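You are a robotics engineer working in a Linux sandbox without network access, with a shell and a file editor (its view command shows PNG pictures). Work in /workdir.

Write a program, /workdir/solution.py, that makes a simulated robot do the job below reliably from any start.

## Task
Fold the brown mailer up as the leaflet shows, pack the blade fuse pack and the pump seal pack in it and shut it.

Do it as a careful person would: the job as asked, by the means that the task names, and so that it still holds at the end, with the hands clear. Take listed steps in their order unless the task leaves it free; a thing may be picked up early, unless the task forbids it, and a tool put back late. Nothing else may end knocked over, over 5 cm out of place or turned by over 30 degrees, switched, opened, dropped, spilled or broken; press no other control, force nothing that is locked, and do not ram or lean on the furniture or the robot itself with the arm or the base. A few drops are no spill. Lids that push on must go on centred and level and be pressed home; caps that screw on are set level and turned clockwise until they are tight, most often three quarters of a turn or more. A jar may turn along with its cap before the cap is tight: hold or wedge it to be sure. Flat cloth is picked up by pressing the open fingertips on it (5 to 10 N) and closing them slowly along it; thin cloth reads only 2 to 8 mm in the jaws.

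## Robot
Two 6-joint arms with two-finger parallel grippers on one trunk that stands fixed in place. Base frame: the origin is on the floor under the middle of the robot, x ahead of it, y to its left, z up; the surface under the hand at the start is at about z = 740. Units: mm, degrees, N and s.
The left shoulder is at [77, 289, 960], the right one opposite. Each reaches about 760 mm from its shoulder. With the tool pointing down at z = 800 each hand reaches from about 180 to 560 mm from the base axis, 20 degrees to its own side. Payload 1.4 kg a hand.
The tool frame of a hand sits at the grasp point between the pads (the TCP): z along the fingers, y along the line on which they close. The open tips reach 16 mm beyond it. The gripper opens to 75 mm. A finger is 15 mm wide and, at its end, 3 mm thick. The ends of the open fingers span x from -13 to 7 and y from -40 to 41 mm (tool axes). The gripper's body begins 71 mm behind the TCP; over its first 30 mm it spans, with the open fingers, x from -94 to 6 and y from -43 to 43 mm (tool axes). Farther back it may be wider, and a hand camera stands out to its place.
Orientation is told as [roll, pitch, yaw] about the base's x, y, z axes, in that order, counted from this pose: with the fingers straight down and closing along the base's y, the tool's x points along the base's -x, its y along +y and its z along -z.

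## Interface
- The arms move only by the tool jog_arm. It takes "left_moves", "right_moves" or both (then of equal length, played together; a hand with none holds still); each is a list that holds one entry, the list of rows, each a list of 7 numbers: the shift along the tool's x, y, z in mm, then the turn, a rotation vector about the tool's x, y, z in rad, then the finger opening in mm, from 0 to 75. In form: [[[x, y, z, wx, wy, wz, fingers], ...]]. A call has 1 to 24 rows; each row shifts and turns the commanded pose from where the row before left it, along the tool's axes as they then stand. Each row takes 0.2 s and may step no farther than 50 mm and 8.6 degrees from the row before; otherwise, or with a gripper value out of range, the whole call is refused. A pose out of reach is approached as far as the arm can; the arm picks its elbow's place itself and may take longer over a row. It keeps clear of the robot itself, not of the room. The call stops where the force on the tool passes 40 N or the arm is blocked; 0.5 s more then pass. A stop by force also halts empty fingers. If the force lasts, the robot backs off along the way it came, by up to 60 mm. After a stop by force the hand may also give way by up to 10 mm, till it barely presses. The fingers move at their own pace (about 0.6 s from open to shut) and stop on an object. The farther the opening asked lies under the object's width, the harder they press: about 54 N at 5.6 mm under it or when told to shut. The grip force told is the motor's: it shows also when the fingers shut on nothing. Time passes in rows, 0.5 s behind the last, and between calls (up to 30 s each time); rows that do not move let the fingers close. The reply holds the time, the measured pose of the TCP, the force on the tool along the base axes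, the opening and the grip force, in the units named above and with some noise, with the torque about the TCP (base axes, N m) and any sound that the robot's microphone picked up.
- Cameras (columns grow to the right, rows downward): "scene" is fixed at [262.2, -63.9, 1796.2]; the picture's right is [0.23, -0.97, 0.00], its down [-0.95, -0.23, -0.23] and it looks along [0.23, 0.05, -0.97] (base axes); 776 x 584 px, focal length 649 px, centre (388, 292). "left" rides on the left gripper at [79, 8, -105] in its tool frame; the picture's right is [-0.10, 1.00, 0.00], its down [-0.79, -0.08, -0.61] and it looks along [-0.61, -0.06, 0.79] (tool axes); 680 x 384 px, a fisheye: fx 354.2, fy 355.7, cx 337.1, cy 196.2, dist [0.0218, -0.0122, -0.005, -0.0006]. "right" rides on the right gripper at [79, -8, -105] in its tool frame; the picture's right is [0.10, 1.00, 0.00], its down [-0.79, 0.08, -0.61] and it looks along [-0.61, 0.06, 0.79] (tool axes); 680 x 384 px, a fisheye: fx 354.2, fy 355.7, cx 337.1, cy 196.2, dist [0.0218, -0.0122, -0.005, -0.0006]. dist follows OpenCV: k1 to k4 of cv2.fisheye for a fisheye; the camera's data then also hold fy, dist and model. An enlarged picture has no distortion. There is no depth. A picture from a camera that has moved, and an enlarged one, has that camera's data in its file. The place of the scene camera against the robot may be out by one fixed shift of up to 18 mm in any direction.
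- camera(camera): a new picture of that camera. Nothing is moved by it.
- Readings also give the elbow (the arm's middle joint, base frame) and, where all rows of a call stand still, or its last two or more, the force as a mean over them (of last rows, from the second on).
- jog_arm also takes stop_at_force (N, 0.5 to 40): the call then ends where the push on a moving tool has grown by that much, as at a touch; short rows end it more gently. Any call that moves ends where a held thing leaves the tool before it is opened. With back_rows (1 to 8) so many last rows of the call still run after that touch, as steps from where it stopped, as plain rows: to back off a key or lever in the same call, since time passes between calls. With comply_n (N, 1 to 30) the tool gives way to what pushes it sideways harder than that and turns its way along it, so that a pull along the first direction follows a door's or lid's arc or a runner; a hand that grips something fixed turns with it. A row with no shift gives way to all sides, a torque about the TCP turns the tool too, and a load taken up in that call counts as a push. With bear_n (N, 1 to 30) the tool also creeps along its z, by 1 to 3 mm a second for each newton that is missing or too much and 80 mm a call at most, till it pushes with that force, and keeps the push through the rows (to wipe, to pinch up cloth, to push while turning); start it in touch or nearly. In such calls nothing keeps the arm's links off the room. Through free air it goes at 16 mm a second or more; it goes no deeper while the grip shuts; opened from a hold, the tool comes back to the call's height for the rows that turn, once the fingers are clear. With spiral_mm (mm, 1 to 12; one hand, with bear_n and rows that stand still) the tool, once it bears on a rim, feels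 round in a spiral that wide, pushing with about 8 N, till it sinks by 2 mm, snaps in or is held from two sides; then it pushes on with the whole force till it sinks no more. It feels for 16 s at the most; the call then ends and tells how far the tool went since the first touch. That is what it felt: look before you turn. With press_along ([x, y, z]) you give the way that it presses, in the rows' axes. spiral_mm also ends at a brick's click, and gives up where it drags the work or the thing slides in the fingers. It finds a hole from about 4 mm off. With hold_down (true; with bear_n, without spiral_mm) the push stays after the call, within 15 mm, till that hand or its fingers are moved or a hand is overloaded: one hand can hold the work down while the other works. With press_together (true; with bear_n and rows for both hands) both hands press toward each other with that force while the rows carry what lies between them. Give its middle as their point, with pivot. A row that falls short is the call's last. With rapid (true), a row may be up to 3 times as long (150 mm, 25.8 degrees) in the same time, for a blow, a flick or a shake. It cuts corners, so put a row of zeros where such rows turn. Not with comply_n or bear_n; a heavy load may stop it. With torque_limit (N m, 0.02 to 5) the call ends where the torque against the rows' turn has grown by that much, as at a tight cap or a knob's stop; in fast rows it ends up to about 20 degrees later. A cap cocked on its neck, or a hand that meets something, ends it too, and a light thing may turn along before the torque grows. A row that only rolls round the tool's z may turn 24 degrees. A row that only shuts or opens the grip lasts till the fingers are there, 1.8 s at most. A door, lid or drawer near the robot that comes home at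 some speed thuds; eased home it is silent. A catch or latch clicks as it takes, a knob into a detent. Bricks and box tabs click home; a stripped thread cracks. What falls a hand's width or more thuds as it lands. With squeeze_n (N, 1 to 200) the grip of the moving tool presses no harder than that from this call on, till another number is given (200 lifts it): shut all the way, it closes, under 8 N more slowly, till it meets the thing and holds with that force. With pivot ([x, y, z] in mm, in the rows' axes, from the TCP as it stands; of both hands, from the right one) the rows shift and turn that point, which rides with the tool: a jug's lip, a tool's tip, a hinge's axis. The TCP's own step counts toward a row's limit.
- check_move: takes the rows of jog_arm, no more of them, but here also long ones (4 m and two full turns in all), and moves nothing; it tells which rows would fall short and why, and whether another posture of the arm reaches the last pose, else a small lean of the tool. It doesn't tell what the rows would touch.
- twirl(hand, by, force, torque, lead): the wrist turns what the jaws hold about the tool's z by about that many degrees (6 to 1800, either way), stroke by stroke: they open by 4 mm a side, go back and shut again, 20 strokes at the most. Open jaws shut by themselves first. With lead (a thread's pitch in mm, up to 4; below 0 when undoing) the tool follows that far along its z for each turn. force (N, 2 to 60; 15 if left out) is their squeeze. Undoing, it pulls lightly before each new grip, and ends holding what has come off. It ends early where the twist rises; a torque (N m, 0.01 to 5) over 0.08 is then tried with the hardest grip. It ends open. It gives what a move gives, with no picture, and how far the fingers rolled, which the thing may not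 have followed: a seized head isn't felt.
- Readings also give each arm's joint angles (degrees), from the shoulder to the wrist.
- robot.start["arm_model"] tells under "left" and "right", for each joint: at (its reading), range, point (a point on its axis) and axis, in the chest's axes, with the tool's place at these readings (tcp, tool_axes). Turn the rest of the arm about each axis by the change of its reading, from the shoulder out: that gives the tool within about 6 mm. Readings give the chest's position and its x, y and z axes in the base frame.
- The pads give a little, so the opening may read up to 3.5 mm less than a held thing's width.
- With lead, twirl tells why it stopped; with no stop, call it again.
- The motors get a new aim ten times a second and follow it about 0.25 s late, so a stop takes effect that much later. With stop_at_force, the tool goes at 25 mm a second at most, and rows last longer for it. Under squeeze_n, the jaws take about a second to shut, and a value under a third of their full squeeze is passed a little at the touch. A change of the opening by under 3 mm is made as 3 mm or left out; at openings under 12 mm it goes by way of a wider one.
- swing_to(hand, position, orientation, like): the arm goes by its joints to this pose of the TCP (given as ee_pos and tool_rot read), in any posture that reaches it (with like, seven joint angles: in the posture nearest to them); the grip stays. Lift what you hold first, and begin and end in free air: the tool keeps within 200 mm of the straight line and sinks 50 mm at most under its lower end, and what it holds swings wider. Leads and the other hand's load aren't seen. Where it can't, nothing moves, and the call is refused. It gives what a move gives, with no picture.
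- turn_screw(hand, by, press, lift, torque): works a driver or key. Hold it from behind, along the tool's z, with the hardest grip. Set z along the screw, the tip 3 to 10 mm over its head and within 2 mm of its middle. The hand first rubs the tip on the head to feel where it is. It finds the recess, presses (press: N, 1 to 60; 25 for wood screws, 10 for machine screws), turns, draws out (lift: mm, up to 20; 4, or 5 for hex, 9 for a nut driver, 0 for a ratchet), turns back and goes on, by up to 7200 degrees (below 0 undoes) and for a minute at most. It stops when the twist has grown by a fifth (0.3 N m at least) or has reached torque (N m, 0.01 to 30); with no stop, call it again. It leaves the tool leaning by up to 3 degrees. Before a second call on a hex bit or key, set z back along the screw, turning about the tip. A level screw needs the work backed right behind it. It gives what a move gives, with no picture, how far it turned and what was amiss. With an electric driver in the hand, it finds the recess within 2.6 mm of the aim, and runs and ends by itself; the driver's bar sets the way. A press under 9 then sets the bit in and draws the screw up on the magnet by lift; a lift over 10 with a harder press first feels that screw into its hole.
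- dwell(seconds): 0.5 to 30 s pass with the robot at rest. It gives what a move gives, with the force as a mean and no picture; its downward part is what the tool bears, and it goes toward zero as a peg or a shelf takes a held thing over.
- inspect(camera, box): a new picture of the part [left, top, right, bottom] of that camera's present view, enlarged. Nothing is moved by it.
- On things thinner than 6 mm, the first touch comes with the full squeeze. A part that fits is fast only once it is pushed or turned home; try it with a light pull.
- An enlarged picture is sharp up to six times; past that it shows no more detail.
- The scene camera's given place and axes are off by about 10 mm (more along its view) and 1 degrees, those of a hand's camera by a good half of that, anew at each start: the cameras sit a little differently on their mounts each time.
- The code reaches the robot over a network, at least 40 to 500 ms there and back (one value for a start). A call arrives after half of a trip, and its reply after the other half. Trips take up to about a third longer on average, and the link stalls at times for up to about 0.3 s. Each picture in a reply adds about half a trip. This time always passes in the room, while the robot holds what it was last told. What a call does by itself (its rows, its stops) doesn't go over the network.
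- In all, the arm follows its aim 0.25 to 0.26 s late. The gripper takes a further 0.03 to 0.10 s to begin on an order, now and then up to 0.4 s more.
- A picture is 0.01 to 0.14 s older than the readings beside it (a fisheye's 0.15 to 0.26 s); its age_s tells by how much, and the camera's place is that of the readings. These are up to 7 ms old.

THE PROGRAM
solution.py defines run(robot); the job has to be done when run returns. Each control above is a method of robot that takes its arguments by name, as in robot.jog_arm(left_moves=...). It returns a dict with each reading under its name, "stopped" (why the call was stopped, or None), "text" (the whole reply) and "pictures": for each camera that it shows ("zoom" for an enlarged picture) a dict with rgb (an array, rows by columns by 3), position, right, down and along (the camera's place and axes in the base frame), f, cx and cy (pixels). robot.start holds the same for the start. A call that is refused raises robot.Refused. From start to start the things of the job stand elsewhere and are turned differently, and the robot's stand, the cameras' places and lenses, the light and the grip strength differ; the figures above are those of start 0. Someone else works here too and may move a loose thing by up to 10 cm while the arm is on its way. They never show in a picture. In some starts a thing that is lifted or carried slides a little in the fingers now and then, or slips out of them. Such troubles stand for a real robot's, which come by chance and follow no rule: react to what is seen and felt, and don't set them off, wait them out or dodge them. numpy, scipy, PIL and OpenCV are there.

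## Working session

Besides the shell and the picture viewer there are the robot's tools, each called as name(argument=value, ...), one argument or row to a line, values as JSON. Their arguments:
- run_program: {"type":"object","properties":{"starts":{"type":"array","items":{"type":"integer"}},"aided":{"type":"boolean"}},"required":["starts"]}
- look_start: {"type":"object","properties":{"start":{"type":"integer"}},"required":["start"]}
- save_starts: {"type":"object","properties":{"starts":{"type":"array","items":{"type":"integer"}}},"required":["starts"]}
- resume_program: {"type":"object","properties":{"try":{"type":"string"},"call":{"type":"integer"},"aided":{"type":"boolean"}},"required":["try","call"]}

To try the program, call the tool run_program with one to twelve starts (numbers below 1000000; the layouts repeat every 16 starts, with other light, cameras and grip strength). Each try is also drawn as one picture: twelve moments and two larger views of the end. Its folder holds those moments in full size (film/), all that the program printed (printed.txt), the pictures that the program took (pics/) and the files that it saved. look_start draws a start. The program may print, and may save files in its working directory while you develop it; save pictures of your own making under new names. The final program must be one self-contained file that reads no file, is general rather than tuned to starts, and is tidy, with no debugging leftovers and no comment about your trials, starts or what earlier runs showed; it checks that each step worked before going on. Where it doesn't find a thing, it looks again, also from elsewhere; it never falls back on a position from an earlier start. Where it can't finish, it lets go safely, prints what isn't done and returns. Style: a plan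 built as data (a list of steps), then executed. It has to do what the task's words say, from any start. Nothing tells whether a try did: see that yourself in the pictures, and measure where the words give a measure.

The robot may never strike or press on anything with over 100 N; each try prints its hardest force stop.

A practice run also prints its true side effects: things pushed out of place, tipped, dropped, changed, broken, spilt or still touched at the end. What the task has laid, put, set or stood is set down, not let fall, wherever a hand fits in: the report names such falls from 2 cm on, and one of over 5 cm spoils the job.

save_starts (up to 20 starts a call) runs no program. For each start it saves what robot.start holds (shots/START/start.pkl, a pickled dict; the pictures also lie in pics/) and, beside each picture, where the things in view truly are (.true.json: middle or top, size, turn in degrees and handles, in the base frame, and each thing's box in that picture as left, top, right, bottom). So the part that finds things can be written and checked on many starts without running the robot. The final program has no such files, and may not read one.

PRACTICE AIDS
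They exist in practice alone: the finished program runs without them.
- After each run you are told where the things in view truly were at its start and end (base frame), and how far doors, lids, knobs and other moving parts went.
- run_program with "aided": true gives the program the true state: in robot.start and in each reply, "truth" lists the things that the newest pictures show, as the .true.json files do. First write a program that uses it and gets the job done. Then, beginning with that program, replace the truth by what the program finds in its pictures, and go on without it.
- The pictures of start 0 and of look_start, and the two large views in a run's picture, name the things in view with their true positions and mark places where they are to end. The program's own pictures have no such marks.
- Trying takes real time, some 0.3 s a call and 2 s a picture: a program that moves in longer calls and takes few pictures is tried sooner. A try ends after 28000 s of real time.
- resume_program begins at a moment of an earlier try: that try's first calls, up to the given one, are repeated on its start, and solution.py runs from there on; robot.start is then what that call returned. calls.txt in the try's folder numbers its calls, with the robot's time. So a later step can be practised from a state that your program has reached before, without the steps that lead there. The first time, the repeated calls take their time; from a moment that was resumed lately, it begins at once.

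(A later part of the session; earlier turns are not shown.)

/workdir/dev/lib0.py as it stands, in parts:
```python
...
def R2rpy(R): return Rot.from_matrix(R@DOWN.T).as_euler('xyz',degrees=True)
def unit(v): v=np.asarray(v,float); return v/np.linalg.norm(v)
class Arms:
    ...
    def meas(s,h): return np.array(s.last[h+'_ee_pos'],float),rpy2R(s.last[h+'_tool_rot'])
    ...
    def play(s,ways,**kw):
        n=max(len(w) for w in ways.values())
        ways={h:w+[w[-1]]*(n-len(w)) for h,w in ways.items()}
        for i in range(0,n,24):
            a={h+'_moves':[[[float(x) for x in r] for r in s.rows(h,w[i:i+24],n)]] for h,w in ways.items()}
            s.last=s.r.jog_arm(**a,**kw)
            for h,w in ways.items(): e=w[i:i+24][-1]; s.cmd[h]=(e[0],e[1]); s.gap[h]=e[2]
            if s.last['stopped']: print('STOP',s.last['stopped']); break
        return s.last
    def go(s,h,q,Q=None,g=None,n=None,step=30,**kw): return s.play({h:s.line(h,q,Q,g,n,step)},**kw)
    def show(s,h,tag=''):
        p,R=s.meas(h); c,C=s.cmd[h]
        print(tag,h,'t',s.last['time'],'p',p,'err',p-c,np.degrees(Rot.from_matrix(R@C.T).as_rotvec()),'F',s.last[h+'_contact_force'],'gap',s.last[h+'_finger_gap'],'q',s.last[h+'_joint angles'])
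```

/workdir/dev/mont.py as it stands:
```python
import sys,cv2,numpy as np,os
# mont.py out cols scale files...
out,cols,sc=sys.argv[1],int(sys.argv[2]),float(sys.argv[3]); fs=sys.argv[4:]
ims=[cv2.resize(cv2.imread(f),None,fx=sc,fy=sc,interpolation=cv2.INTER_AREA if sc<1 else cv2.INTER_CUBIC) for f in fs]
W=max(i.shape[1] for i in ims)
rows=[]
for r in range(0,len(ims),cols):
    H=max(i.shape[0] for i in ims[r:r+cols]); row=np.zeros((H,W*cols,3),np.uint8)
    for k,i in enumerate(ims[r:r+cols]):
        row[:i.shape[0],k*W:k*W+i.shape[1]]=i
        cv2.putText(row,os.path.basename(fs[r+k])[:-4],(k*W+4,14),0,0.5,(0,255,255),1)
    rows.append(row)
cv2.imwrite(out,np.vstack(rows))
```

View /tmp/a.png

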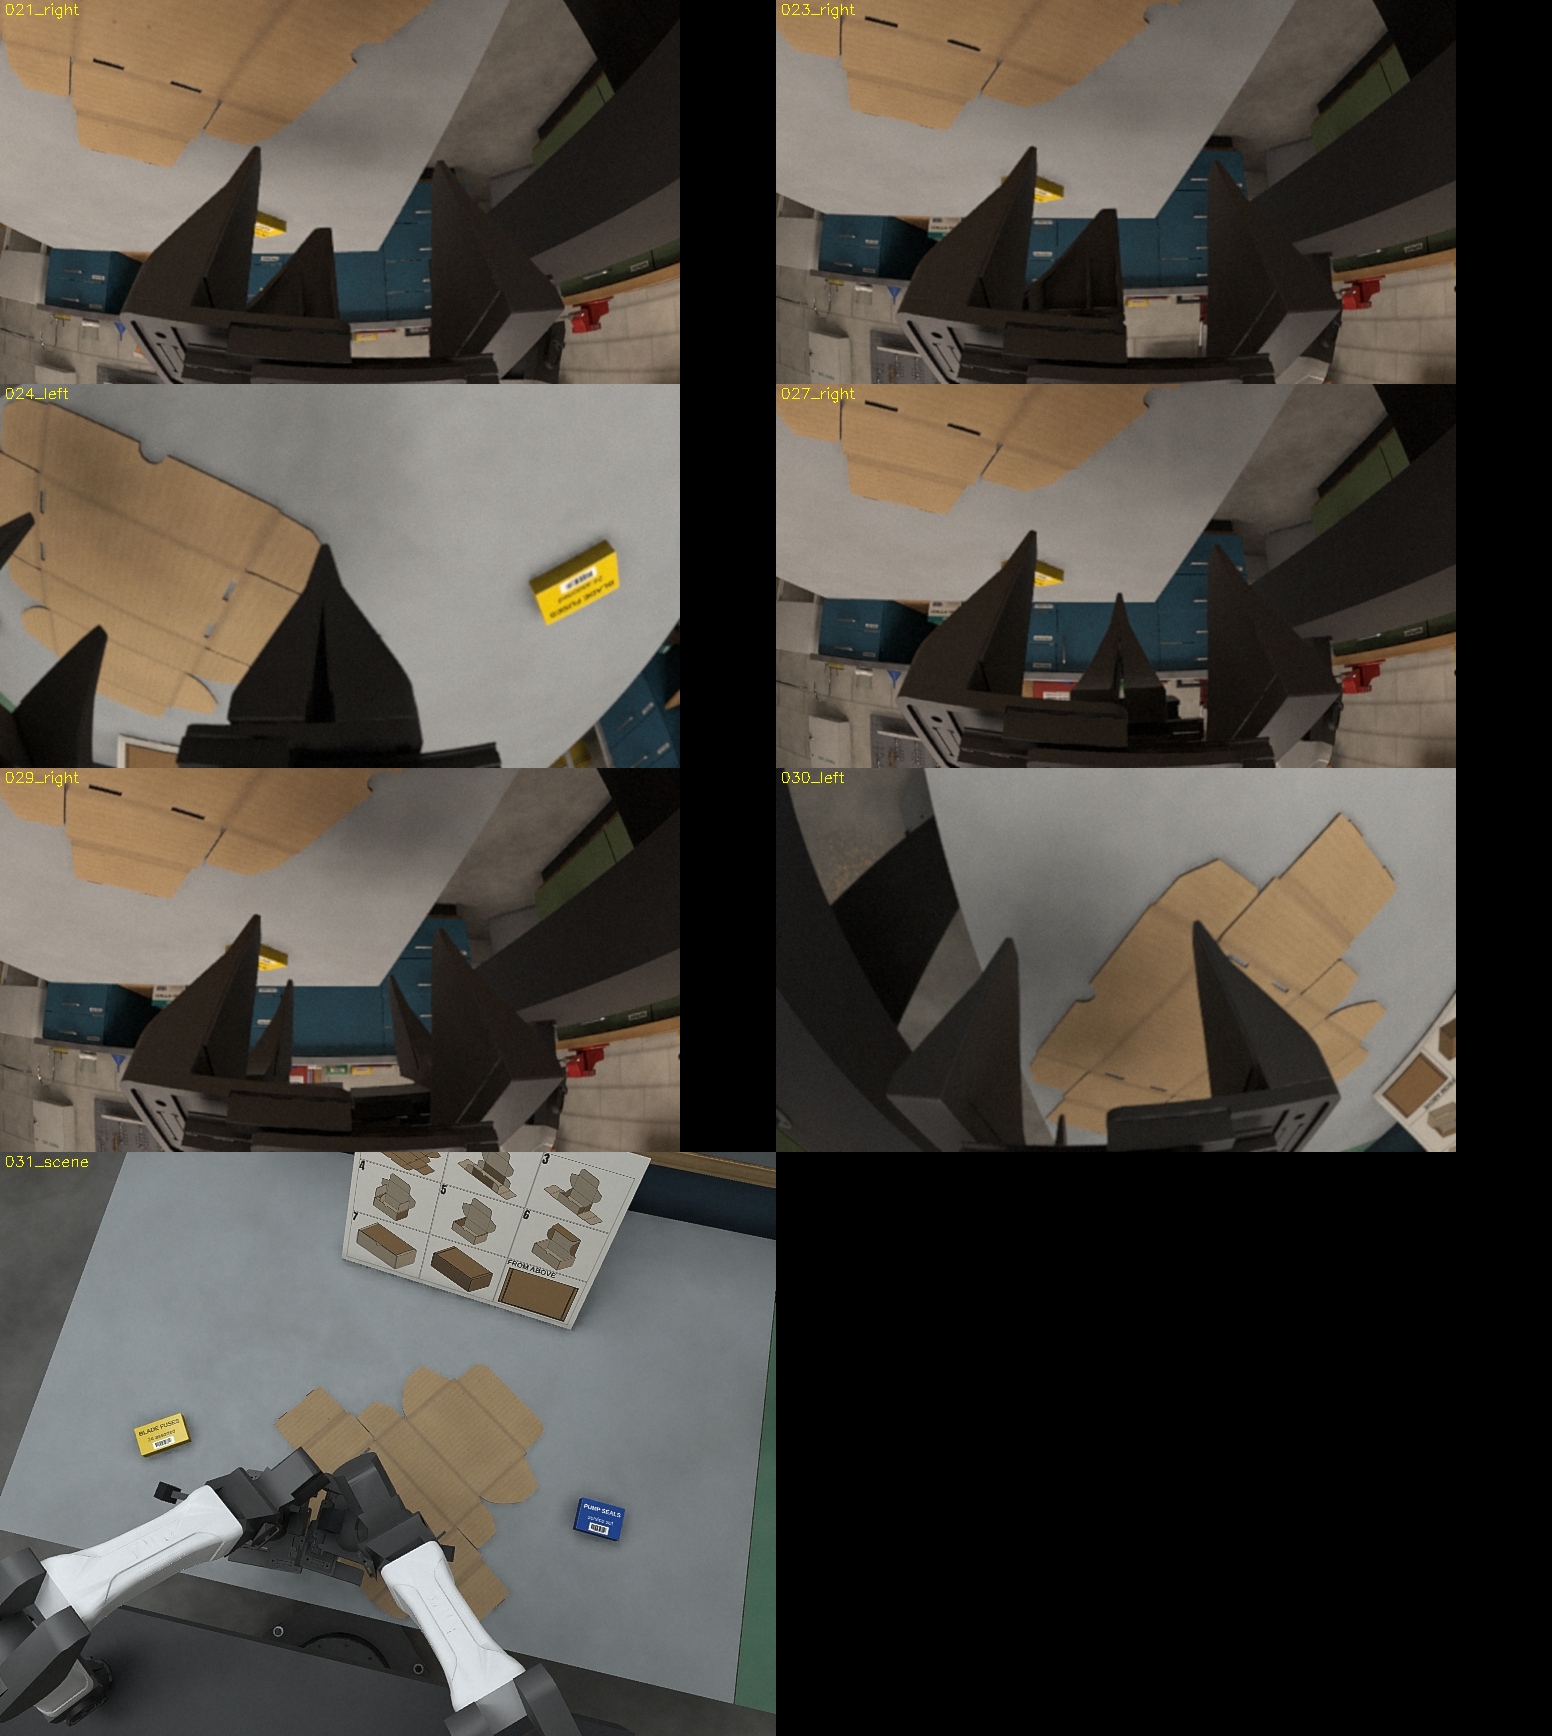

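```bash
cd /workdir; cat > dev/e2.py <<'E'
def frame(z,x):
    z=unit(z); x=unit(np.array(x,float)-z*np.dot(x,z)); return np.c_[x,np.cross(z,x),z]
def run(robot):
    A=Arms(robot)
    A.go('right',[250,-450,980])
    out=[]
    for x,g in (([-1,0,0],0),([0,0,-1],0),([0,0,-1],75),([1,0,0],75)):
        R=frame([0.5,-1,0],x)
        A.go('left',[420,-120,1000],R,g=g);A.go('left',[420,-120,1000],R,n=6);A.show('left')
        p,R=A.meas('left'); c=robot.start['pictures']['scene']; d=p-R[:,2]*90-c['position']
        u=d@c['right']/(d@c['along'])*c['f']+c['cx'];v=d@c['down']/(d@c['along'])*c['f']+c['cy']
        r=robot.inspect(camera='scene',box=[int(u-160),int(v-120),int(u+160),int(v+120)])
        out.append((p,R,r['pictures']['zoom']))
    pickle.dump(out,open('grip.pkl','wb'))
E
cat dev/lib0.py dev/e2.py > solution.py
```

```text
(no output)
```

run_program(
  starts=[3],
)

```text
start 3: the program ran to its end; ended at 24 s after 13 calls; force stops 0; side effects: none; picture: runs/005_start3/film.png
truly, at the start (base frame, mm): brown mailer middle [467.0, -24.0, 741.0], turned -118.0 degrees; blade fuse pack middle [490.0, 350.0, 749.0], turned 86.0 degrees; brown mailer inside top [471.0, -26.0, 743.0], turned -118.0 degrees; pump seal pack middle [501.0, -398.0, 749.0], turned -61.0 degrees; brown mailer right inner wall middle [375.0, -200.0, 741.0], turned to 0.0 degrees (shut 90.0, open 0.0); brown mailer right wall top middle [391.0, -170.0, 741.0], turned to 0.0 degrees (shut 90.0, open 0.0); brown mailer right outer wall middle [407.0, -139.0, 741.0], turned to -0.0 degrees (shut 90.0, open 0.0); brown mailer right front ear middle [335.0, -90.0, 741.0], turned to -0.0 degrees (shut 90.0, open 0.0); brown mailer left front ear middle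 [446.0, 123.0, 741.0], turned to -0.0 degrees (shut 90.0, open 0.0); brown mailer right back ear middle [488.0, -170.0, 741.0], turned to 0.0 degrees (shut 90.0, open 0.0); brown mailer front wall middle [390.0, 17.0, 741.0], turned to 0.0 degrees (shut 90.0, open 0.0); brown mailer left outer wall middle [528.0, 91.0, 741.0], turned to -0.0 degrees (shut 90.0, open 0.0); brown mailer left wall top middle [544.0, 122.0, 741.0], turned to 0.0 degrees (shut 90.0, open 0.0); brown mailer left inner wall middle [560.0, 153.0, 741.0], turned to 0.0 degrees (shut 90.0, open 0.0); brown mailer right lid wing middle [571.0, -203.0, 741.0], turned to 0.0 degrees (shut 90.0, open 0.0); brown mailer back wall middle [546.0, -65.0, 741.0], turned to -0.0 degrees (shut 90.0, open 0.0)
truly, at the end (base frame, mm): brown mailer middle [467.0, -24.0, 741.0], turned -118.0 degrees; blade fuse pack middle [490.0, 350.0, 749.0], turned 86.0 degrees; brown mailer inside top [471.0, -26.0, 743.0], turned -118.0 degrees; pump seal pack middle [501.0, -398.0, 749.0], turned -61.0 degrees; brown mailer right outer wall middle [407.0, -139.0, 741.0], turned to -0.0 degrees (shut 90.0, open 0.0); brown mailer right wall top middle [391.0, -170.0, 741.0], turned to 0.0 degrees (shut 90.0, open 0.0); brown mailer right back ear middle [488.0, -170.0, 741.0], turned to 0.0 degrees (shut 90.0, open 0.0); brown mailer right front ear middle [335.0, -90.0, 741.0], turned to -0.0 degrees (shut 90.0, open 0.0); brown mailer right inner wall middle [375.0, -200.0, 741.0], turned to 0.0 degrees (shut 90.0, open 0.0); brown mailer back wall middle [546.0, -65.0, 741.0], turned to -0.0 degrees (shut 90.0, open 0.0); brown mailer front wall middle [390.0, 17.0, 741.0], turned to 0.0 degrees (shut 90.0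, open 0.0); brown mailer right lid wing middle [571.0, -203.0, 741.0], turned to 0.0 degrees (shut 90.0, open 0.0); brown mailer lid middle [622.0, -105.0, 741.0], turned to -0.0 degrees (shut 90.0, open 0.0); brown mailer left outer wall middle [528.0, 91.0, 741.0], turned to -0.0 degrees (shut 90.0, open 0.0); brown mailer left back ear middle [600.0, 42.0, 741.0], turned to 0.0 degrees (shut 90.0, open 0.0); brown mailer left front ear middle [446.0, 123.0, 741.0], turned to -0.0 degrees (shut 90.0, open 0.0)
truly, parts that move: brown mailer right inner wall turns from 90 (shut) to 0 (open) degrees: 0 at the start, 0 to 0 on the way, 0 at the end; brown mailer right wall top turns from 90 (shut) to 0 (open) degrees: 0 at the start, 0 to 0 on the way, 0 at the end; brown mailer right outer wall turns from 90 (shut) to 0 (open) degrees: -0 at the start, -0 to -0 on the way, -0 at the end; brown mailer right front ear turns from 90 (shut) to 0 (open) degrees: -0 at the start, -0 to -0 on the way, -0 at the end; brown mailer left front ear turns from 90 (shut) to 0 (open) degrees: -0 at the start, -0 to -0 on the way, -0 at the end; brown mailer right back ear turns from 90 (shut) to 0 (open) degrees: 0 at the start, 0 to 0 on the way, 0 at the end; brown mailer front wall turns from 90 (shut) to 0 (open) degrees: 0 at the start, 0 to 0 on the way, 0 at the end; brown mailer left outer wall turns from 90 (shut) to 0 (open) degrees: -0 at the start, -0 to -0 on the way, -0 at the end
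 left t 7.8 p [ 415.5 -118.   995.6] err [-4.5  2.  -4.4] [ 1.   0.4 -0.5] F [-3.0, 2.1, 1.6] gap 0.0 q [37.8, 32.0, 0.0, 118.4, -59.2, 63.9, 89.4]
 left t 13.2 p [ 423.  -122.2  995.8] err [ 3.  -2.2 -4.2] [-0.4  0.3 -0.3] F [2.7, -3.1, -2.2] gap 0.0 q [43.3, 24.6, 0.0, 118.8, -53.6, 69.5, 0.5]
 left t 17.6 p [ 423.4 -122.   995.3] err [ 3.4 -2.  -4.7] [-0.4  0.5 -0.3] F [0.8, -1.0, -0.3] gap 74.8 q [43.2, 24.6, 0.0, 118.8, -53.6, 69.5, 0.6]
 left t 23.4 p [ 421.1 -119.5 1007.9] err [1.1 0.5 7.9] [-0.4  0.2 -0.2] F [0.2, -0.3, 2.5] gap 74.8 q [49.5, 27.0, 0.0, 125.1, -62.4, 75.9, -89.5]
```

```bash
cd /workdir; ls runs/005_start3; python3 -c "
import pickle,cv2,numpy as np,glob
o=pickle.load(open(glob.glob('runs/005_start3/**/grip.pkl',recursive=True)[0],'rb'))
ims=[]
for k,(p,R,c) in enumerate(o):
    S=2.2;Z,A=np.meshgrid(np.arange(-290,50,1/S),np.arange(-130,130,1/S))
    ax=0 if k in(0,3) else 1
    P=p+Z[...,None]*R[:,2]+A[...,None]*R[:,ax]
    d=P-c['position'];z=d@c['along']
    im=cv2.remap(c['rgb'][...,::-1].copy(),(d@c['right']/z*c['f']+c['cx']).astype('f'),(d@c['down']/z*c['f']+c['cy']).astype('f'),1)
    im=(255*(im/255.)**0.6).astype(np.uint8)
    for g in range(-280,50,20):
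        x=int((g+290)*S);im[::4,x]=(0,0,255);cv2.putText(im,str(g),(x-12,10),0,0.35,(0,255,255))
    for g in range(-120,130,20):
        y=int((g+130)*S);im[y,::4]=(0,0,255);cv2.putText(im,str(g),(0,y),0,0.35,(0,255,255))
    ims.append(im)
cv2.imwrite('/tmp/a.png',np.vstack([np.hstack(ims[:2]),np.hstack(ims[2:])]))
"
```

```text
calls.txt
film
film.png
grip.pkl
pics
printed.txt
solution.py
```

View /tmp/a.png

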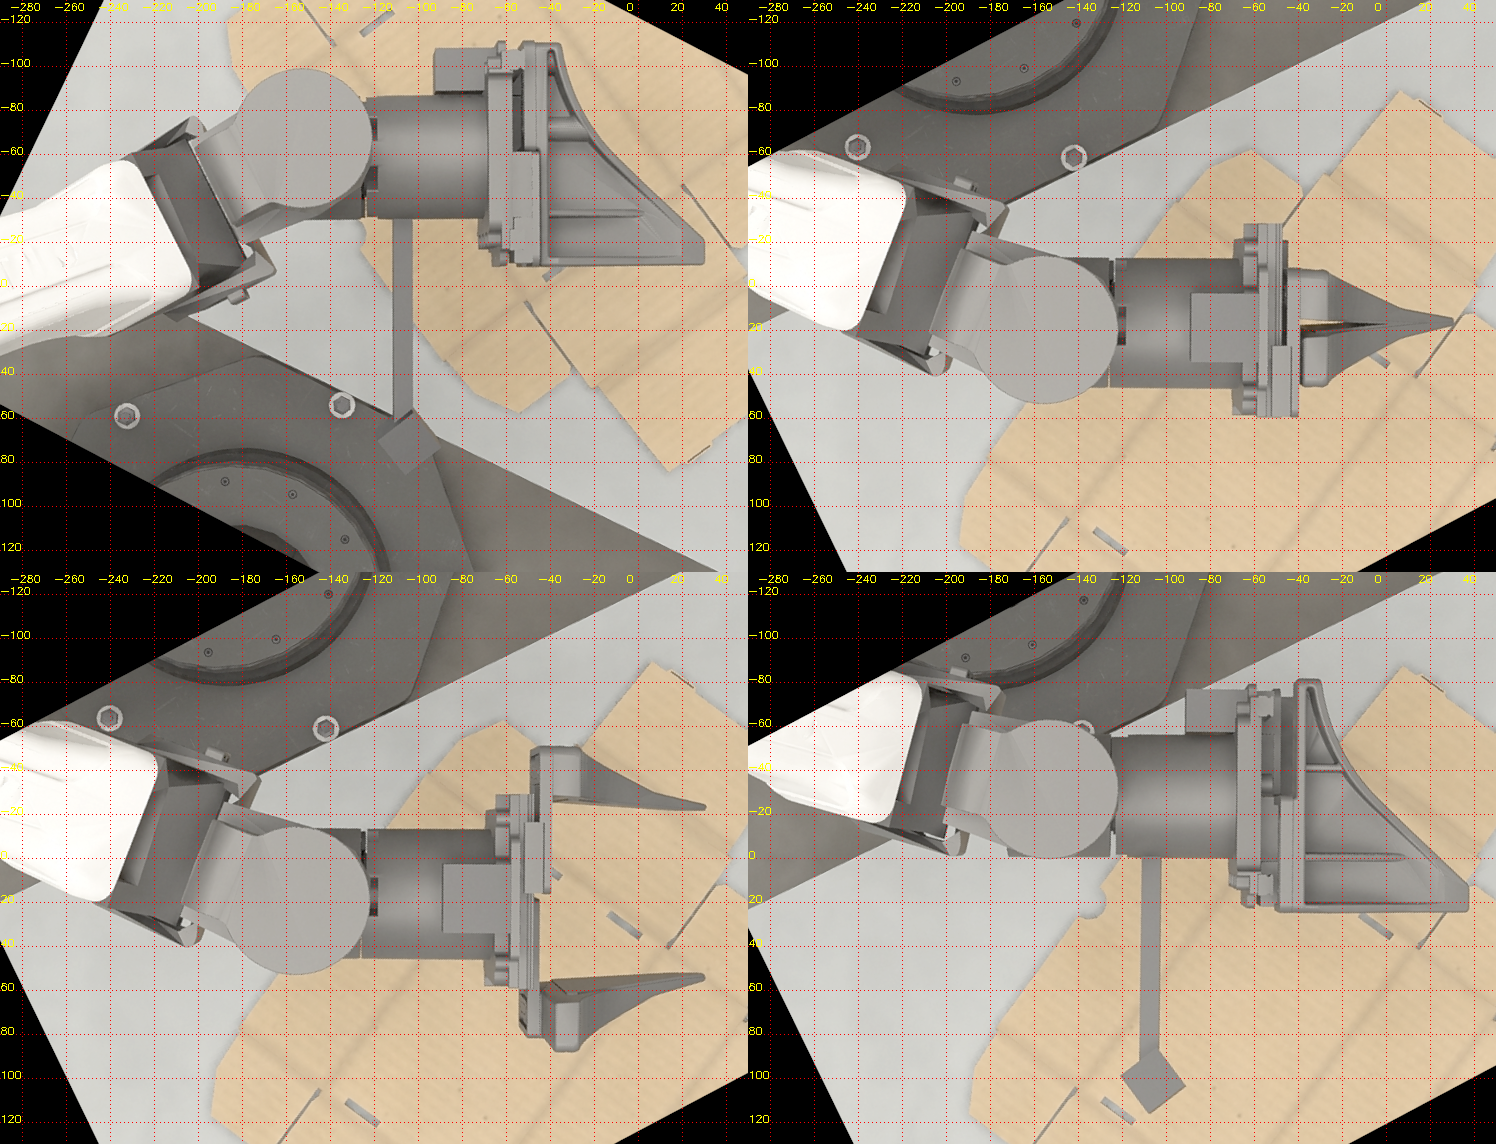

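```bash
cd /workdir
cat > dev/kin.py <<'E'
import numpy as np
LIM=np.array([[-148,173],[-88,118],[2,175],[-88,88],[2,178],[-118,118]],float)
WRIST=np.array([-44.0,0,-166.0])
def fk(h,q):
    """q: six joint angles, degrees -> TCP, axes, points (shoulder, elbow, wrist pitch, wrist centre)"""
    s=1 if h=='left' else -1
    q1,q2,q4,q5,q6,q7=np.radians(q)
    r=np.array([np.cos(q1),-s*np.sin(q1),0]); n=np.array([-r[1],r[0],0]); z=np.array([0,0,1.])
    d=lambda a: r*np.sin(a)+z*np.cos(a)
    S=np.array([60,300.*s,960])+20*r; E=S+264*d(q2); P=E+252.2*d(q2+q4-np.radians(13.75)); a=q2+q4+q5; W=P+74*d(a)
    a6=d(a-np.pi/2); t=q6-np.pi/2
    tz=d(a)*np.cos(t)+s*np.cross(a6,d(a))*np.sin(t)
    x0=-a6; tx=x0*np.cos(q7)-s*np.cross(tz,x0)*np.sin(q7)
    R=np.c_[tx,np.cross(tz,tx),tz]
    return W-R@WRIST,R,(S,E,P,W)
def ik(h,p,R):
    """joint angles and the least margin to a limit (degrees; negative out of reach)"""
    s=1 if h=='left' else -1
    W=p+R@WRIST; v=W-[60,300.*s,960]; phi=np.arctan2(v[1],v[0]); r=np.array([np.cos(phi),np.sin(phi),0]); z=np.array([0,0,1.])
    tz=R[:,2]; a=np.arctan2(tz@r,tz[2])%(2*np.pi); d=r*np.sin(a)+z*np.cos(a); a6=-r*np.cos(a)+z*np.sin(a)
    t=np.arctan2(s*tz@np.cross(a6,d),tz@d)
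    q7=np.arctan2(-s*R[:,0]@np.cross(tz,-a6),R[:,0]@-a6)
    w=v-20*r-74*d; x,y=w@r,w[2]; L=np.hypot(x,y)
    c=(L*L-264**2-252.2**2)/(2*264*252.2); e=np.arccos(np.clip(c,-1,1))
    q2=np.arctan2(x,y)%(2*np.pi)-np.arctan2(252.2*np.sin(e),264+252.2*np.cos(e)); q4=e+np.radians(13.75)
    q=np.degrees([-s*phi,q2,q4,a-q2-q4,t+np.pi/2,q7])
    m=min((q-LIM[:,0]).min(),(LIM[:,1]-q).min(),(505-L)/2)
    return q,m
E
cat > /tmp/t.py <<'E'
exec(open('dev/lib0.py').read());exec(open('dev/kin.py').read())
for h,p,q in (('left',[415.5,-118,995.6],[37.8,32.0,118.4,-59.2,63.9,89.4]),('left',[421.1,-119.5,1007.9],[49.5,27.0,125.1,-62.4,75.9,-89.5]),('right',[328.3,12.4,859.5],[42.7,20.7,111.8,21.2,63.8,-40.5]),('right',[323.6,-25.7,852.1],[49.9,37.0,85.0,59.0,89.4,-37.8]),('left',[327.8,150.2,846.8],[35.5,20.9,111.2,48.9,89.6,-52.3])):
    P,R,_=fk(h,q);print(P-p,R2rpy(R),ik(h,P,R))
for s in range(0,16,3):
    d=pickle.load(open(f'shots/{s}/start.pkl','rb'))
    for h in('left','right'):
        q=np.delete(d[h+'_joint angles'],2);P,R,_=fk(h,q);print(P-d[h+'_ee_pos'],R2rpy(R)-d[h+'_tool_rot'],np.array(d['arm_model'][h]['tcp'])+[0,0,960]-P)
E
python3 /tmp/t.py
```

```text
[-0.4  0.1  0.2] [-88.9  -0.1  26.1] (array([ 37.8,  32. , 118.4, -59.2,  63.9,  89.4]), np.float64(28.599999999999994))
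[-0.1  0.3 -0.2] [  90.3   -0.4 -153.6] (array([ 49.5,  27. , 125.1, -62.4,  75.9, -89.5]), np.float64(25.599999999999973))
[-0.2 -0.1  0.2] [  0.9 -36.4  89.1] (array([ 42.7,  20.7, 111.8,  21.2,  63.8, -40.5]), np.float64(61.800000000000004))
[ 0.1 -0.3  0.1] [ 1.1  0.4 87.7] (array([ 49.9,  37. ,  85. ,  59. ,  89.4, -37.8]), np.float64(29.000000000000007))
[0.1 0.1 0.3] [ -1.    0.3 -87.8] (array([ 35.5,  20.9, 111.2,  48.9,  89.6, -52.3]), np.float64(39.10000000000005))
[-0.1  0.4  0.5] [0.  0.  0.1] [ 0.1 -0.2 -0.4]
[-0.5  0.4  0.6] [ 0.1 -0.   0. ] [ 0.2 -0.2 -0.6]
[0.1 0.3 0.1] [ 0.  0. -0.] [-0.2 -0.2 -0.1]
[0.2 0.3 0.3] [ 0. -0.  0.] [-0.3  0.  -0.3]
[0.1 0.1 0.5] [ 0.  -0.   0.1] [-0.1 -0.  -0.5]
[-0.2 -0.   0.2] [-0.   0.1 -0.1] [ 0.2  0.  -0.1]
[-0.2  0.   0.1] [-0.  0. -0.] [-0.  -0.  -0.1]
[0.1 0.3 0.4] [-0. -0.  0.] [ 0.  -0.2 -0.5]
[ 0.  -0.3  0.2] [-0.1  0.  -0. ] [ 0.1  0.4 -0.3]
[0.1 0.2 0.5] [ 0. -0.  0.] [-0.1  0.  -0.5]
[ 0.  -0.4  0.4] [-0.  0. -0.] [-0.1  0.2 -0.3]
[-0.   0.3  0.5] [-0.1  0.   0. ] [ 0.  -0.  -0.3]
```

```bash
cd /workdir; cat > dev/lib1.py <<'E'
def frame(z,x):
    z=unit(z); x=unit(np.array(x,float)-z*np.dot(x,z)); return np.c_[x,np.cross(z,x),z]
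SHORT={'left front ear':'eFL','right front ear':'eFR','left back ear':'eBL','right back ear':'eBR','front wall':'F','back wall':'B','left outer wall':'oL','right outer wall':'oR','left wall top':'tL','right wall top':'tR','left inner wall':'iL','right inner wall':'iR','lid':'lid','left lid wing':'wL','right lid wing':'wR'}
class Exp(Arms):
    def __init__(s,robot):
        super().__init__(robot); s.T={}; s.upd(); s.setframe()
    def upd(s):
        s.seen=[]
        for t in s.last.get('truth',[]): s.T[t['name']]=t; s.seen.append(t['name'])
    def setframe(s):
        m=s.T['brown mailer']; s.O=np.array([*m['centre'][:2],740.]); s.M=Rot.from_euler('z',m['yaw'],degrees=True).as_matrix()
    def W(s,tip,z,x,off=(0,0,16)):
        R=s.M@frame(z,x); return s.O+s.M@np.array(tip,float)-R@np.array(off,float),R
    def tip(s,h):
        p,R=s.meas(h); return s.M.T@(p+16*R[:,2]-s.O)
    def to(s,h,tip,z,x,g=None,n=None,step=30,off=(0,0,16),**kw):
        p,R=s.W(tip,z,x,off); q,m=ik(h,p,R)
        if m<2: print('IK!',h,q,m)
        return s.go(h,p,R,g,n,step,**kw)
    def st(s,tag,h=None,pic=None):
        if pic:
            for c in pic.split(): s.last['truth']=s.r.camera(camera=c).get('truth',[]); s.upd()
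        s.upd(); m=s.T['brown mailer']
        a=' '.join(f"{SHORT.get(n[13:],n[13:])}={s.T[n]['now']:.0f}" for n in s.seen if 'now' in s.T[n] and abs(s.T[n]['now'])>0.5)
        print(tag,'|',a,'| M',m['centre'],m['yaw'],m['tilt'],'|',*( [h[0],s.tip(h),np.array(s.last[h+'_contact_force'])@s.M] if h else []), s.last.get('sound',''))
E
cat > dev/e3.py <<'E'
def run(robot):
    A=Exp(robot)
    zl=[0.5,0,-0.87]; xl=[0,-1,0]
    A.to('left',[-60,20,60],zl,xl,g=0); A.to('left',[-60,20,-12],zl,xl,step=15); A.st('hold','left')
    e=np.radians(42); zr=[0,np.cos(e),-np.sin(e)]; xr=[1,0,0]
    A.to('right',[50,-140,60],zr,xr,g=0); A.to('right',[50,-135,-8],zr,xr,step=15); A.st('down','right','right')
    for v in range(-128,-95,6): A.to('right',[50,v,-8],zr,xr); A.st(f'v{v}','right')
    A.st('in','right','right')
    for a in (10,20,35,50,70):
        r=np.radians(a); A.to('right',[50,-56-48*np.cos(r),48*np.sin(r)],zr,xr,step=8); A.st(f'a{a}','right')
    A.st('in','right','right scene')
    for v in (-50,-30,-10):
        A.to('right',[50,v,42],zr,xr,step=8); A.st(f'push{v}','right')
        A.to('right',[50,-120,42],zr,xr,step=12); A.st('rel','right')
        A.last=robot.dwell(seconds=5); A.st('rel5','right')
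    A.st('end','right','right scene')
E
cat dev/lib0.py dev/kin.py dev/lib1.py dev/e3.py > solution.py
```

```text
(no output)
```

run_program(
  starts=[12],
  aided=true,
)

```text
start 12: the program ran to its end; ended at 50 s after 30 calls; force stops 0; side effects: spares box is still touched; picture: runs/006_start12/film.png
truly, at the start (base frame, mm): brown mailer middle [423.0, -52.0, 741.0], turned -79.0 degrees; blade fuse pack middle [403.0, 315.0, 749.0], turned -10.0 degrees; brown mailer inside top [427.0, -51.0, 743.0], turned -79.0 degrees; pump seal pack middle [416.0, -358.0, 749.0], turned -89.0 degrees; brown mailer right front ear middle [360.0, -186.0, 741.0], turned to -0.0 degrees (shut 90.0, open 0.0); brown mailer left front ear middle [316.0, 50.0, 741.0], turned to -0.0 degrees (shut 90.0, open 0.0); brown mailer left wall top middle [393.0, 110.0, 741.0], turned to 0.0 degrees (shut 90.0, open 0.0); brown mailer left outer wall middle [399.0, 76.0, 741.0], turned to -0.0 degrees (shut 90.0, open 0.0); brown mailer left inner wall middle [386.0, 144.0, 741.0], turned to 0.0 degrees (shut 90.0, open 0.0); brown mailer right outer wall middle [447.0, -180.0, 741.0], turned to -0.0 degrees (shut 90.0, open 0.0); brown mailer right wall top middle [454.0, -214.0, 741.0], turned to 0.0 degrees (shut 90.0, open 0.0); brown mailer front wall middle [337.0, -68.0, 741.0], turned to 0.0 degrees (shut 90.0, open 0.0); brown mailer right inner wall middle [460.0, -248.0, 741.0], turned to 0.0 degrees (shut 90.0, open 0.0); brown mailer left back ear middle [486.0, 82.0, 741.0], turned to 0.0 degrees (shut 90.0, open 0.0); brown mailer right back ear middle [531.0, -154.0, 741.0], turned to 0.0 degrees (shut 90.0, open 0.0); brown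 mailer back wall middle [510.0, -35.0, 741.0], turned to -0.0 degrees (shut 90.0, open 0.0)
truly, at the end (base frame, mm): brown mailer middle [425.0, -54.0, 741.0], turned -79.0 degrees; blade fuse pack middle [403.0, 315.0, 749.0], turned -10.0 degrees; brown mailer inside top [429.0, -54.0, 743.0], turned -79.0 degrees; pump seal pack middle [416.0, -358.0, 749.0], turned -89.0 degrees; brown mailer left outer wall middle [400.0, 73.0, 742.0], turned to 0.0 degrees (shut 90.0, open 0.0); brown mailer left back ear middle [487.0, 80.0, 742.0], turned to 0.0 degrees (shut 90.0, open 0.0); brown mailer back wall middle [511.0, -38.0, 741.0], turned to -0.0 degrees (shut 90.0, open 0.0); brown mailer left wall top middle [394.0, 108.0, 742.0], turned to -0.0 degrees (shut 90.0, open 0.0); brown mailer front wall middle [338.0, -71.0, 742.0], turned to 0.0 degrees (shut 90.0, open 0.0); brown mailer left front ear middle [317.0, 47.0, 742.0], turned to -0.0 degrees (shut 90.0, open 0.0); brown mailer right front ear middle [362.0, -188.0, 742.0], turned to 0.0 degrees (shut 90.0, open 0.0); brown mailer left inner wall middle [387.0, 141.0, 742.0], turned to -0.0 degrees (shut 90.0, open 0.0); brown mailer left lid wing middle [576.0, 87.0, 742.0], turned to 0.0 degrees (shut 90.0, open 0.0); brown mailer lid middle [596.0, -22.0, 741.0], turned to 0.0 degrees (shut 90.0, open 0.0); brown mailer right outer wall middle [449.0, -182.0, 741.0], turned to -0.0 degrees (shut 90.0, open 0.0); brown mailer right back ear middle [532.0, -156.0, 742.0], turned to 0.0 degrees (shut 90.0, open 0.0)
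truly, parts that move: brown mailer right front ear turns from 90 (shut) to 0 (open) degrees: -0 at the start, -0 to -0 on the way, 0 at the end; brown mailer left front ear turns from 90 (shut) to 0 (open) degrees: -0 at the start, -0 to -0 on the way, -0 at the end; brown mailer left wall top turns from 90 (shut) to 0 (open) degrees: 0 at the start, 0 to 0 on the way, -0 at the end; brown mailer left outer wall turns from 90 (shut) to 0 (open) degrees: -0 at the start, -0 to -0 on the way, 0 at the end; brown mailer left inner wall turns from 90 (shut) to 0 (open) degrees: 0 at the start, 0 to 0 on the way, -0 at the end; brown mailer right outer wall turns from 90 (shut) to 0 (open) degrees: -0 at the start, -0 to -0 on the way, -0 at the end; brown mailer right wall top turns from 90 (shut) to 0 (open) degrees: 0 at the start, 0 to 0 on the way, 0 at the end; brown mailer front wall turns from 90 (shut) to 0 (open) degrees: 0 at the start, 0 to 0 on the way, 0 at the end
hold |  | M [424.0, -53.0, 742.0] -79.0 0 | l [-56.3  23.7   4.6] [-1.3 -0.5  3.4] 
down |  | M [425.0, -54.0, 741.0] -79.0 0 | r [  47.8 -139.4   43. ] [-0.3  0.8  1. ] 
v-128 |  | M [425.0, -54.0, 741.0] -79.0 0 | r [  51.7 -135.5   42.5] [ 0.6 -1.7  1.5] 
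v-122 |  | M [425.0, -54.0, 741.0] -79.0 0 | r [  53.2 -129.4   44.1] [ 0.6 -2.6  2.4] 
v-116 |  | M [425.0, -54.0, 741.0] -79.0 0 | r [  55.  -122.8   44.1] [ 0.3 -1.7  2.4] 
v-110 |  | M [425.0, -54.0, 741.0] -79.0 0 | r [  55.  -116.6   44.5] [ 0.3 -2.5  2.8] 
v-104 |  | M [425.0, -54.0, 741.0] -79.0 0 | r [  54.2 -110.1   44.7] [ 1.3 -1.7  1.9] 
v-98 |  | M [425.0, -54.0, 741.0] -79.0 0 | r [  53.8 -104.4   43.8] [ 0.8 -2.1  2.6] 
in |  | M [425.0, -54.0, 741.0] -79.0 0 | r [  53.8 -104.4   43.8] [ 0.8 -2.1  2.6] 
a10 |  | M [425.0, -54.0, 741.0] -79.0 0 | r [  51.4 -104.8   56.2] [-0.5  2.3 -3. ] 
a20 |  | M [425.0, -54.0, 741.0] -79.0 0 | r [  53.5 -105.5   63.1] [ 1.3  1.  -3.1] 
a35 |  | M [425.0, -54.0, 741.0] -79.0 0 | r [  52.2 -101.9   74.4] [-0.2 -0.4 -3.2] 
a50 |  | M [425.0, -54.0, 741.0] -79.0 0 | r [ 52.7 -92.9  83.3] [ 0.4 -0.6 -2.4] 
a70 |  | M [425.0, -54.0, 741.0] -79.0 0 | r [ 52.7 -79.5  90.8] [ 0.  -0.4 -3.1] 
in |  | M [425.0, -54.0, 741.0] -79.0 0 | r [ 52.7 -79.5  90.8] [ 0.  -0.4 -3.1] 
push-50 |  | M [425.0, -54.0, 741.0] -79.0 0 | r [ 54.3 -59.5  92.8] [ 1.4 -3.3  1.3] 
rel |  | M [425.0, -54.0, 741.0] -79.0 0 | r [  46.2 -118.4   93. ] [-2.2  1.9 -2.1] 
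rel5 |  | M [425.0, -54.0, 741.0] -79.0 0 | r [  47.3 -119.3   92.6] [-1.4  2.9 -1.6] 
push-30 |  | M [425.0, -54.0, 741.0] -79.0 0 | r [ 53.1 -38.7  92. ] [ 1.  -2.8  0.7] 
rel |  | M [425.0, -54.0, 741.0] -79.0 0 | r [  46.5 -119.7   90.5] [-1.4  2.6 -1.8] 
rel5 |  | M [425.0, -54.0, 741.0] -79.0 0 | r [  47.6 -120.1   90.4] [-1.8  2.7 -1.8] 
push-10 |  | M [425.0, -54.0, 741.0] -79.0 0 | r [ 52.1 -17.6  95.4] [ 1.2 -3.   0.8] 
rel |  | M [425.0, -54.0, 741.0] -79.0 0 | r [  46.8 -120.    91.8] [-1.2  2.6 -1.8] 
rel5 |  | M [425.0, -54.0, 741.0] -79.0 0 | r [  47.9 -120.9   91.7] [-1.7  2.  -1.4] 
end |  | M [425.0, -54.0, 741.0] -79.0 0 | r [  47.9 -120.9   91.7] [-1.7  2.  -1.4]
```

View /workdir/runs/006_start12/film.png

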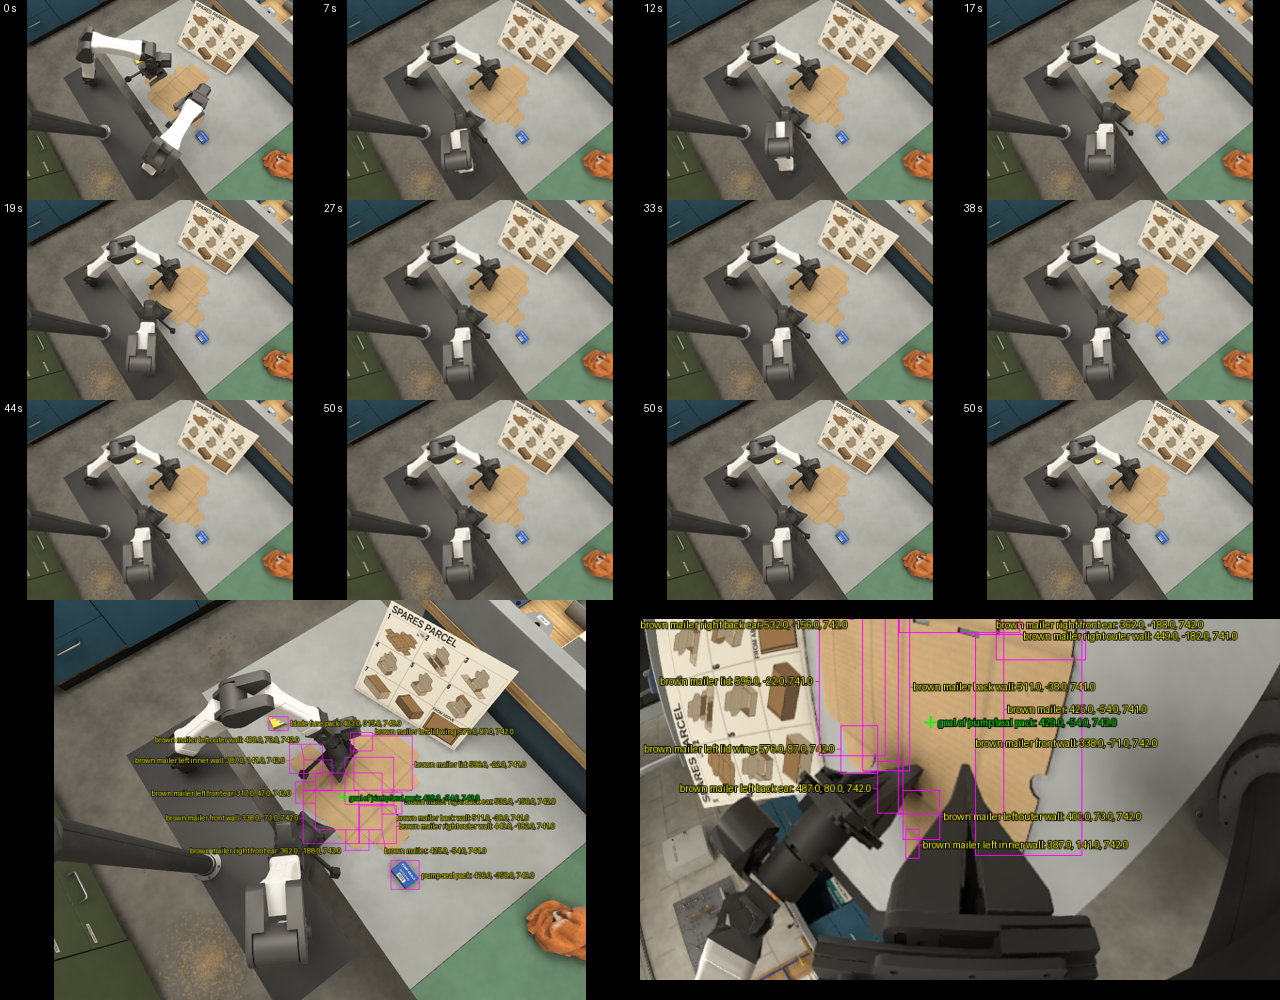

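```bash
cd /workdir; head -8 runs/006_start12/calls.txt; cat > /tmp/t.py <<'E'
import cv2,json,numpy as np
ims=[]
for s in (1,13,14,2):
  j=json.load(open(f'shots/{s}/pics/000_scene.json'));im=cv2.imread(f'shots/{s}/pics/000_scene.png')
  for z in (860,):
    Y,X=np.meshgrid(np.arange(500,-500,-2.),np.arange(400,-300,-2.));P=np.dstack([X,Y,X*0+z]);d=P-j['position'];zz=d@j['along']
    o=cv2.remap(im,(d@j['right']/zz*j['f']+j['cx']).astype('f'),(d@j['down']/zz*j['f']+j['cy']).astype('f'),1)
    o[::50,::3]=(0,0,255);o[::3,::50]=(0,0,255);ims.append(o)
cv2.imwrite('/tmp/a.png',np.vstack([np.hstack(ims[:2]),np.hstack(ims[2:])]))
E
python3 /tmp/t.py
```

```text
1 2.0 s jog_arm
2 3.6 s jog_arm
3 7.0 s jog_arm
4 8.0 s jog_arm
5 8.1 s camera
6 8.9 s jog_arm
7 9.7 s jog_arm
8 10.5 s jog_arm
```

View /tmp/a.png

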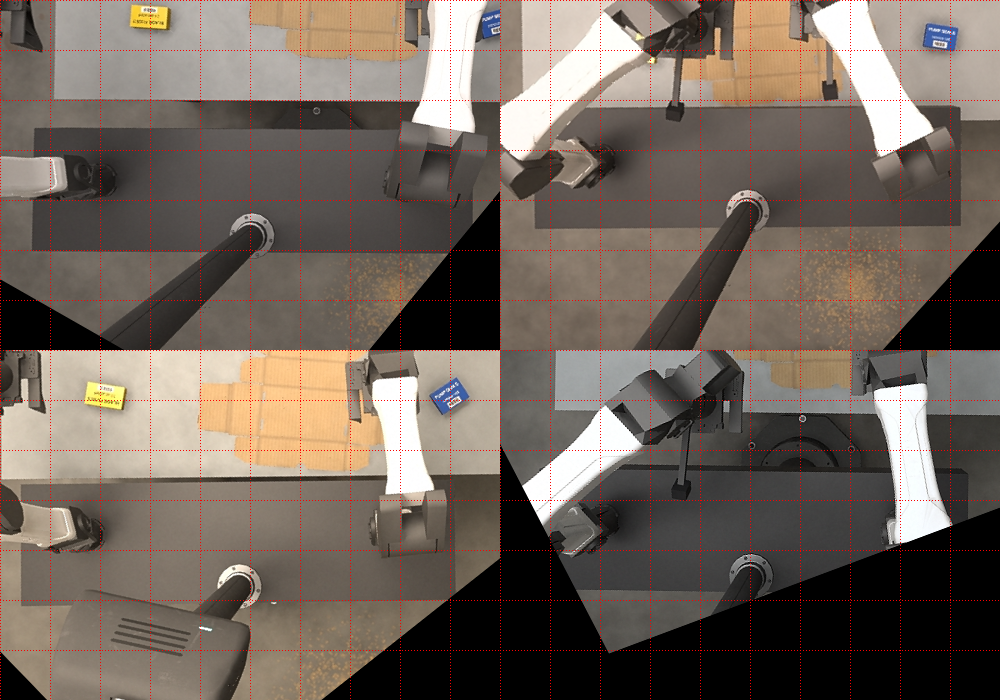

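```bash
cd /workdir; python3 - <<'E'
s=open('dev/lib0.py').read()
s=s.replace("            if s.last['stopped']:","""            for l in s.last['text'].split('\\n'):
                if not l.startswith(('time','left_','right_','chest','left joints','right joints')): print('   >>',l)
            if s.last['stopped']:""")
open('dev/lib0.py','w').write(s)
E
cat > dev/e3.py <<'E'
def run(robot):
    A=Exp(robot)
    zl=[0.5,0,-0.87]; xl=[0,-1,0]
    A.to('left',[-60,20,60],zl,xl,g=0); A.to('left',[-60,20,-15],zl,xl,step=15); A.st('hold','left')
    e=np.radians(42); zr=[0,np.cos(e),-np.sin(e)]; xr=[1,0,0]
    A.to('right',[50,-140,60],zr,xr,g=0); A.to('right',[50,-135,-8],zr,xr,step=15); A.st('down','right','right')
    for v in range(-122,-95,6): A.to('right',[50,v,-8],zr,xr); A.st(f'v{v}','right')
    A.st('in','right','right')
    for a in (10,20,35,50,70):
        r=np.radians(a); A.to('right',[50,-56-48*np.cos(r),48*np.sin(r)],zr,xr,step=8); A.st(f'a{a}','right')
    A.st('in','right','right scene')
    for v in (-50,-30,-10):
        A.to('right',[50,v,42],zr,xr,step=8); A.st(f'push{v}','right')
        A.to('right',[50,-120,42],zr,xr,step=12); A.st('rel','right')
        A.last=robot.dwell(seconds=5); A.st('rel5','right')
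    A.st('end','right','right scene')
E
cat dev/lib0.py dev/kin.py dev/lib1.py dev/e3.py > solution.py
```

```text
(no output)
```

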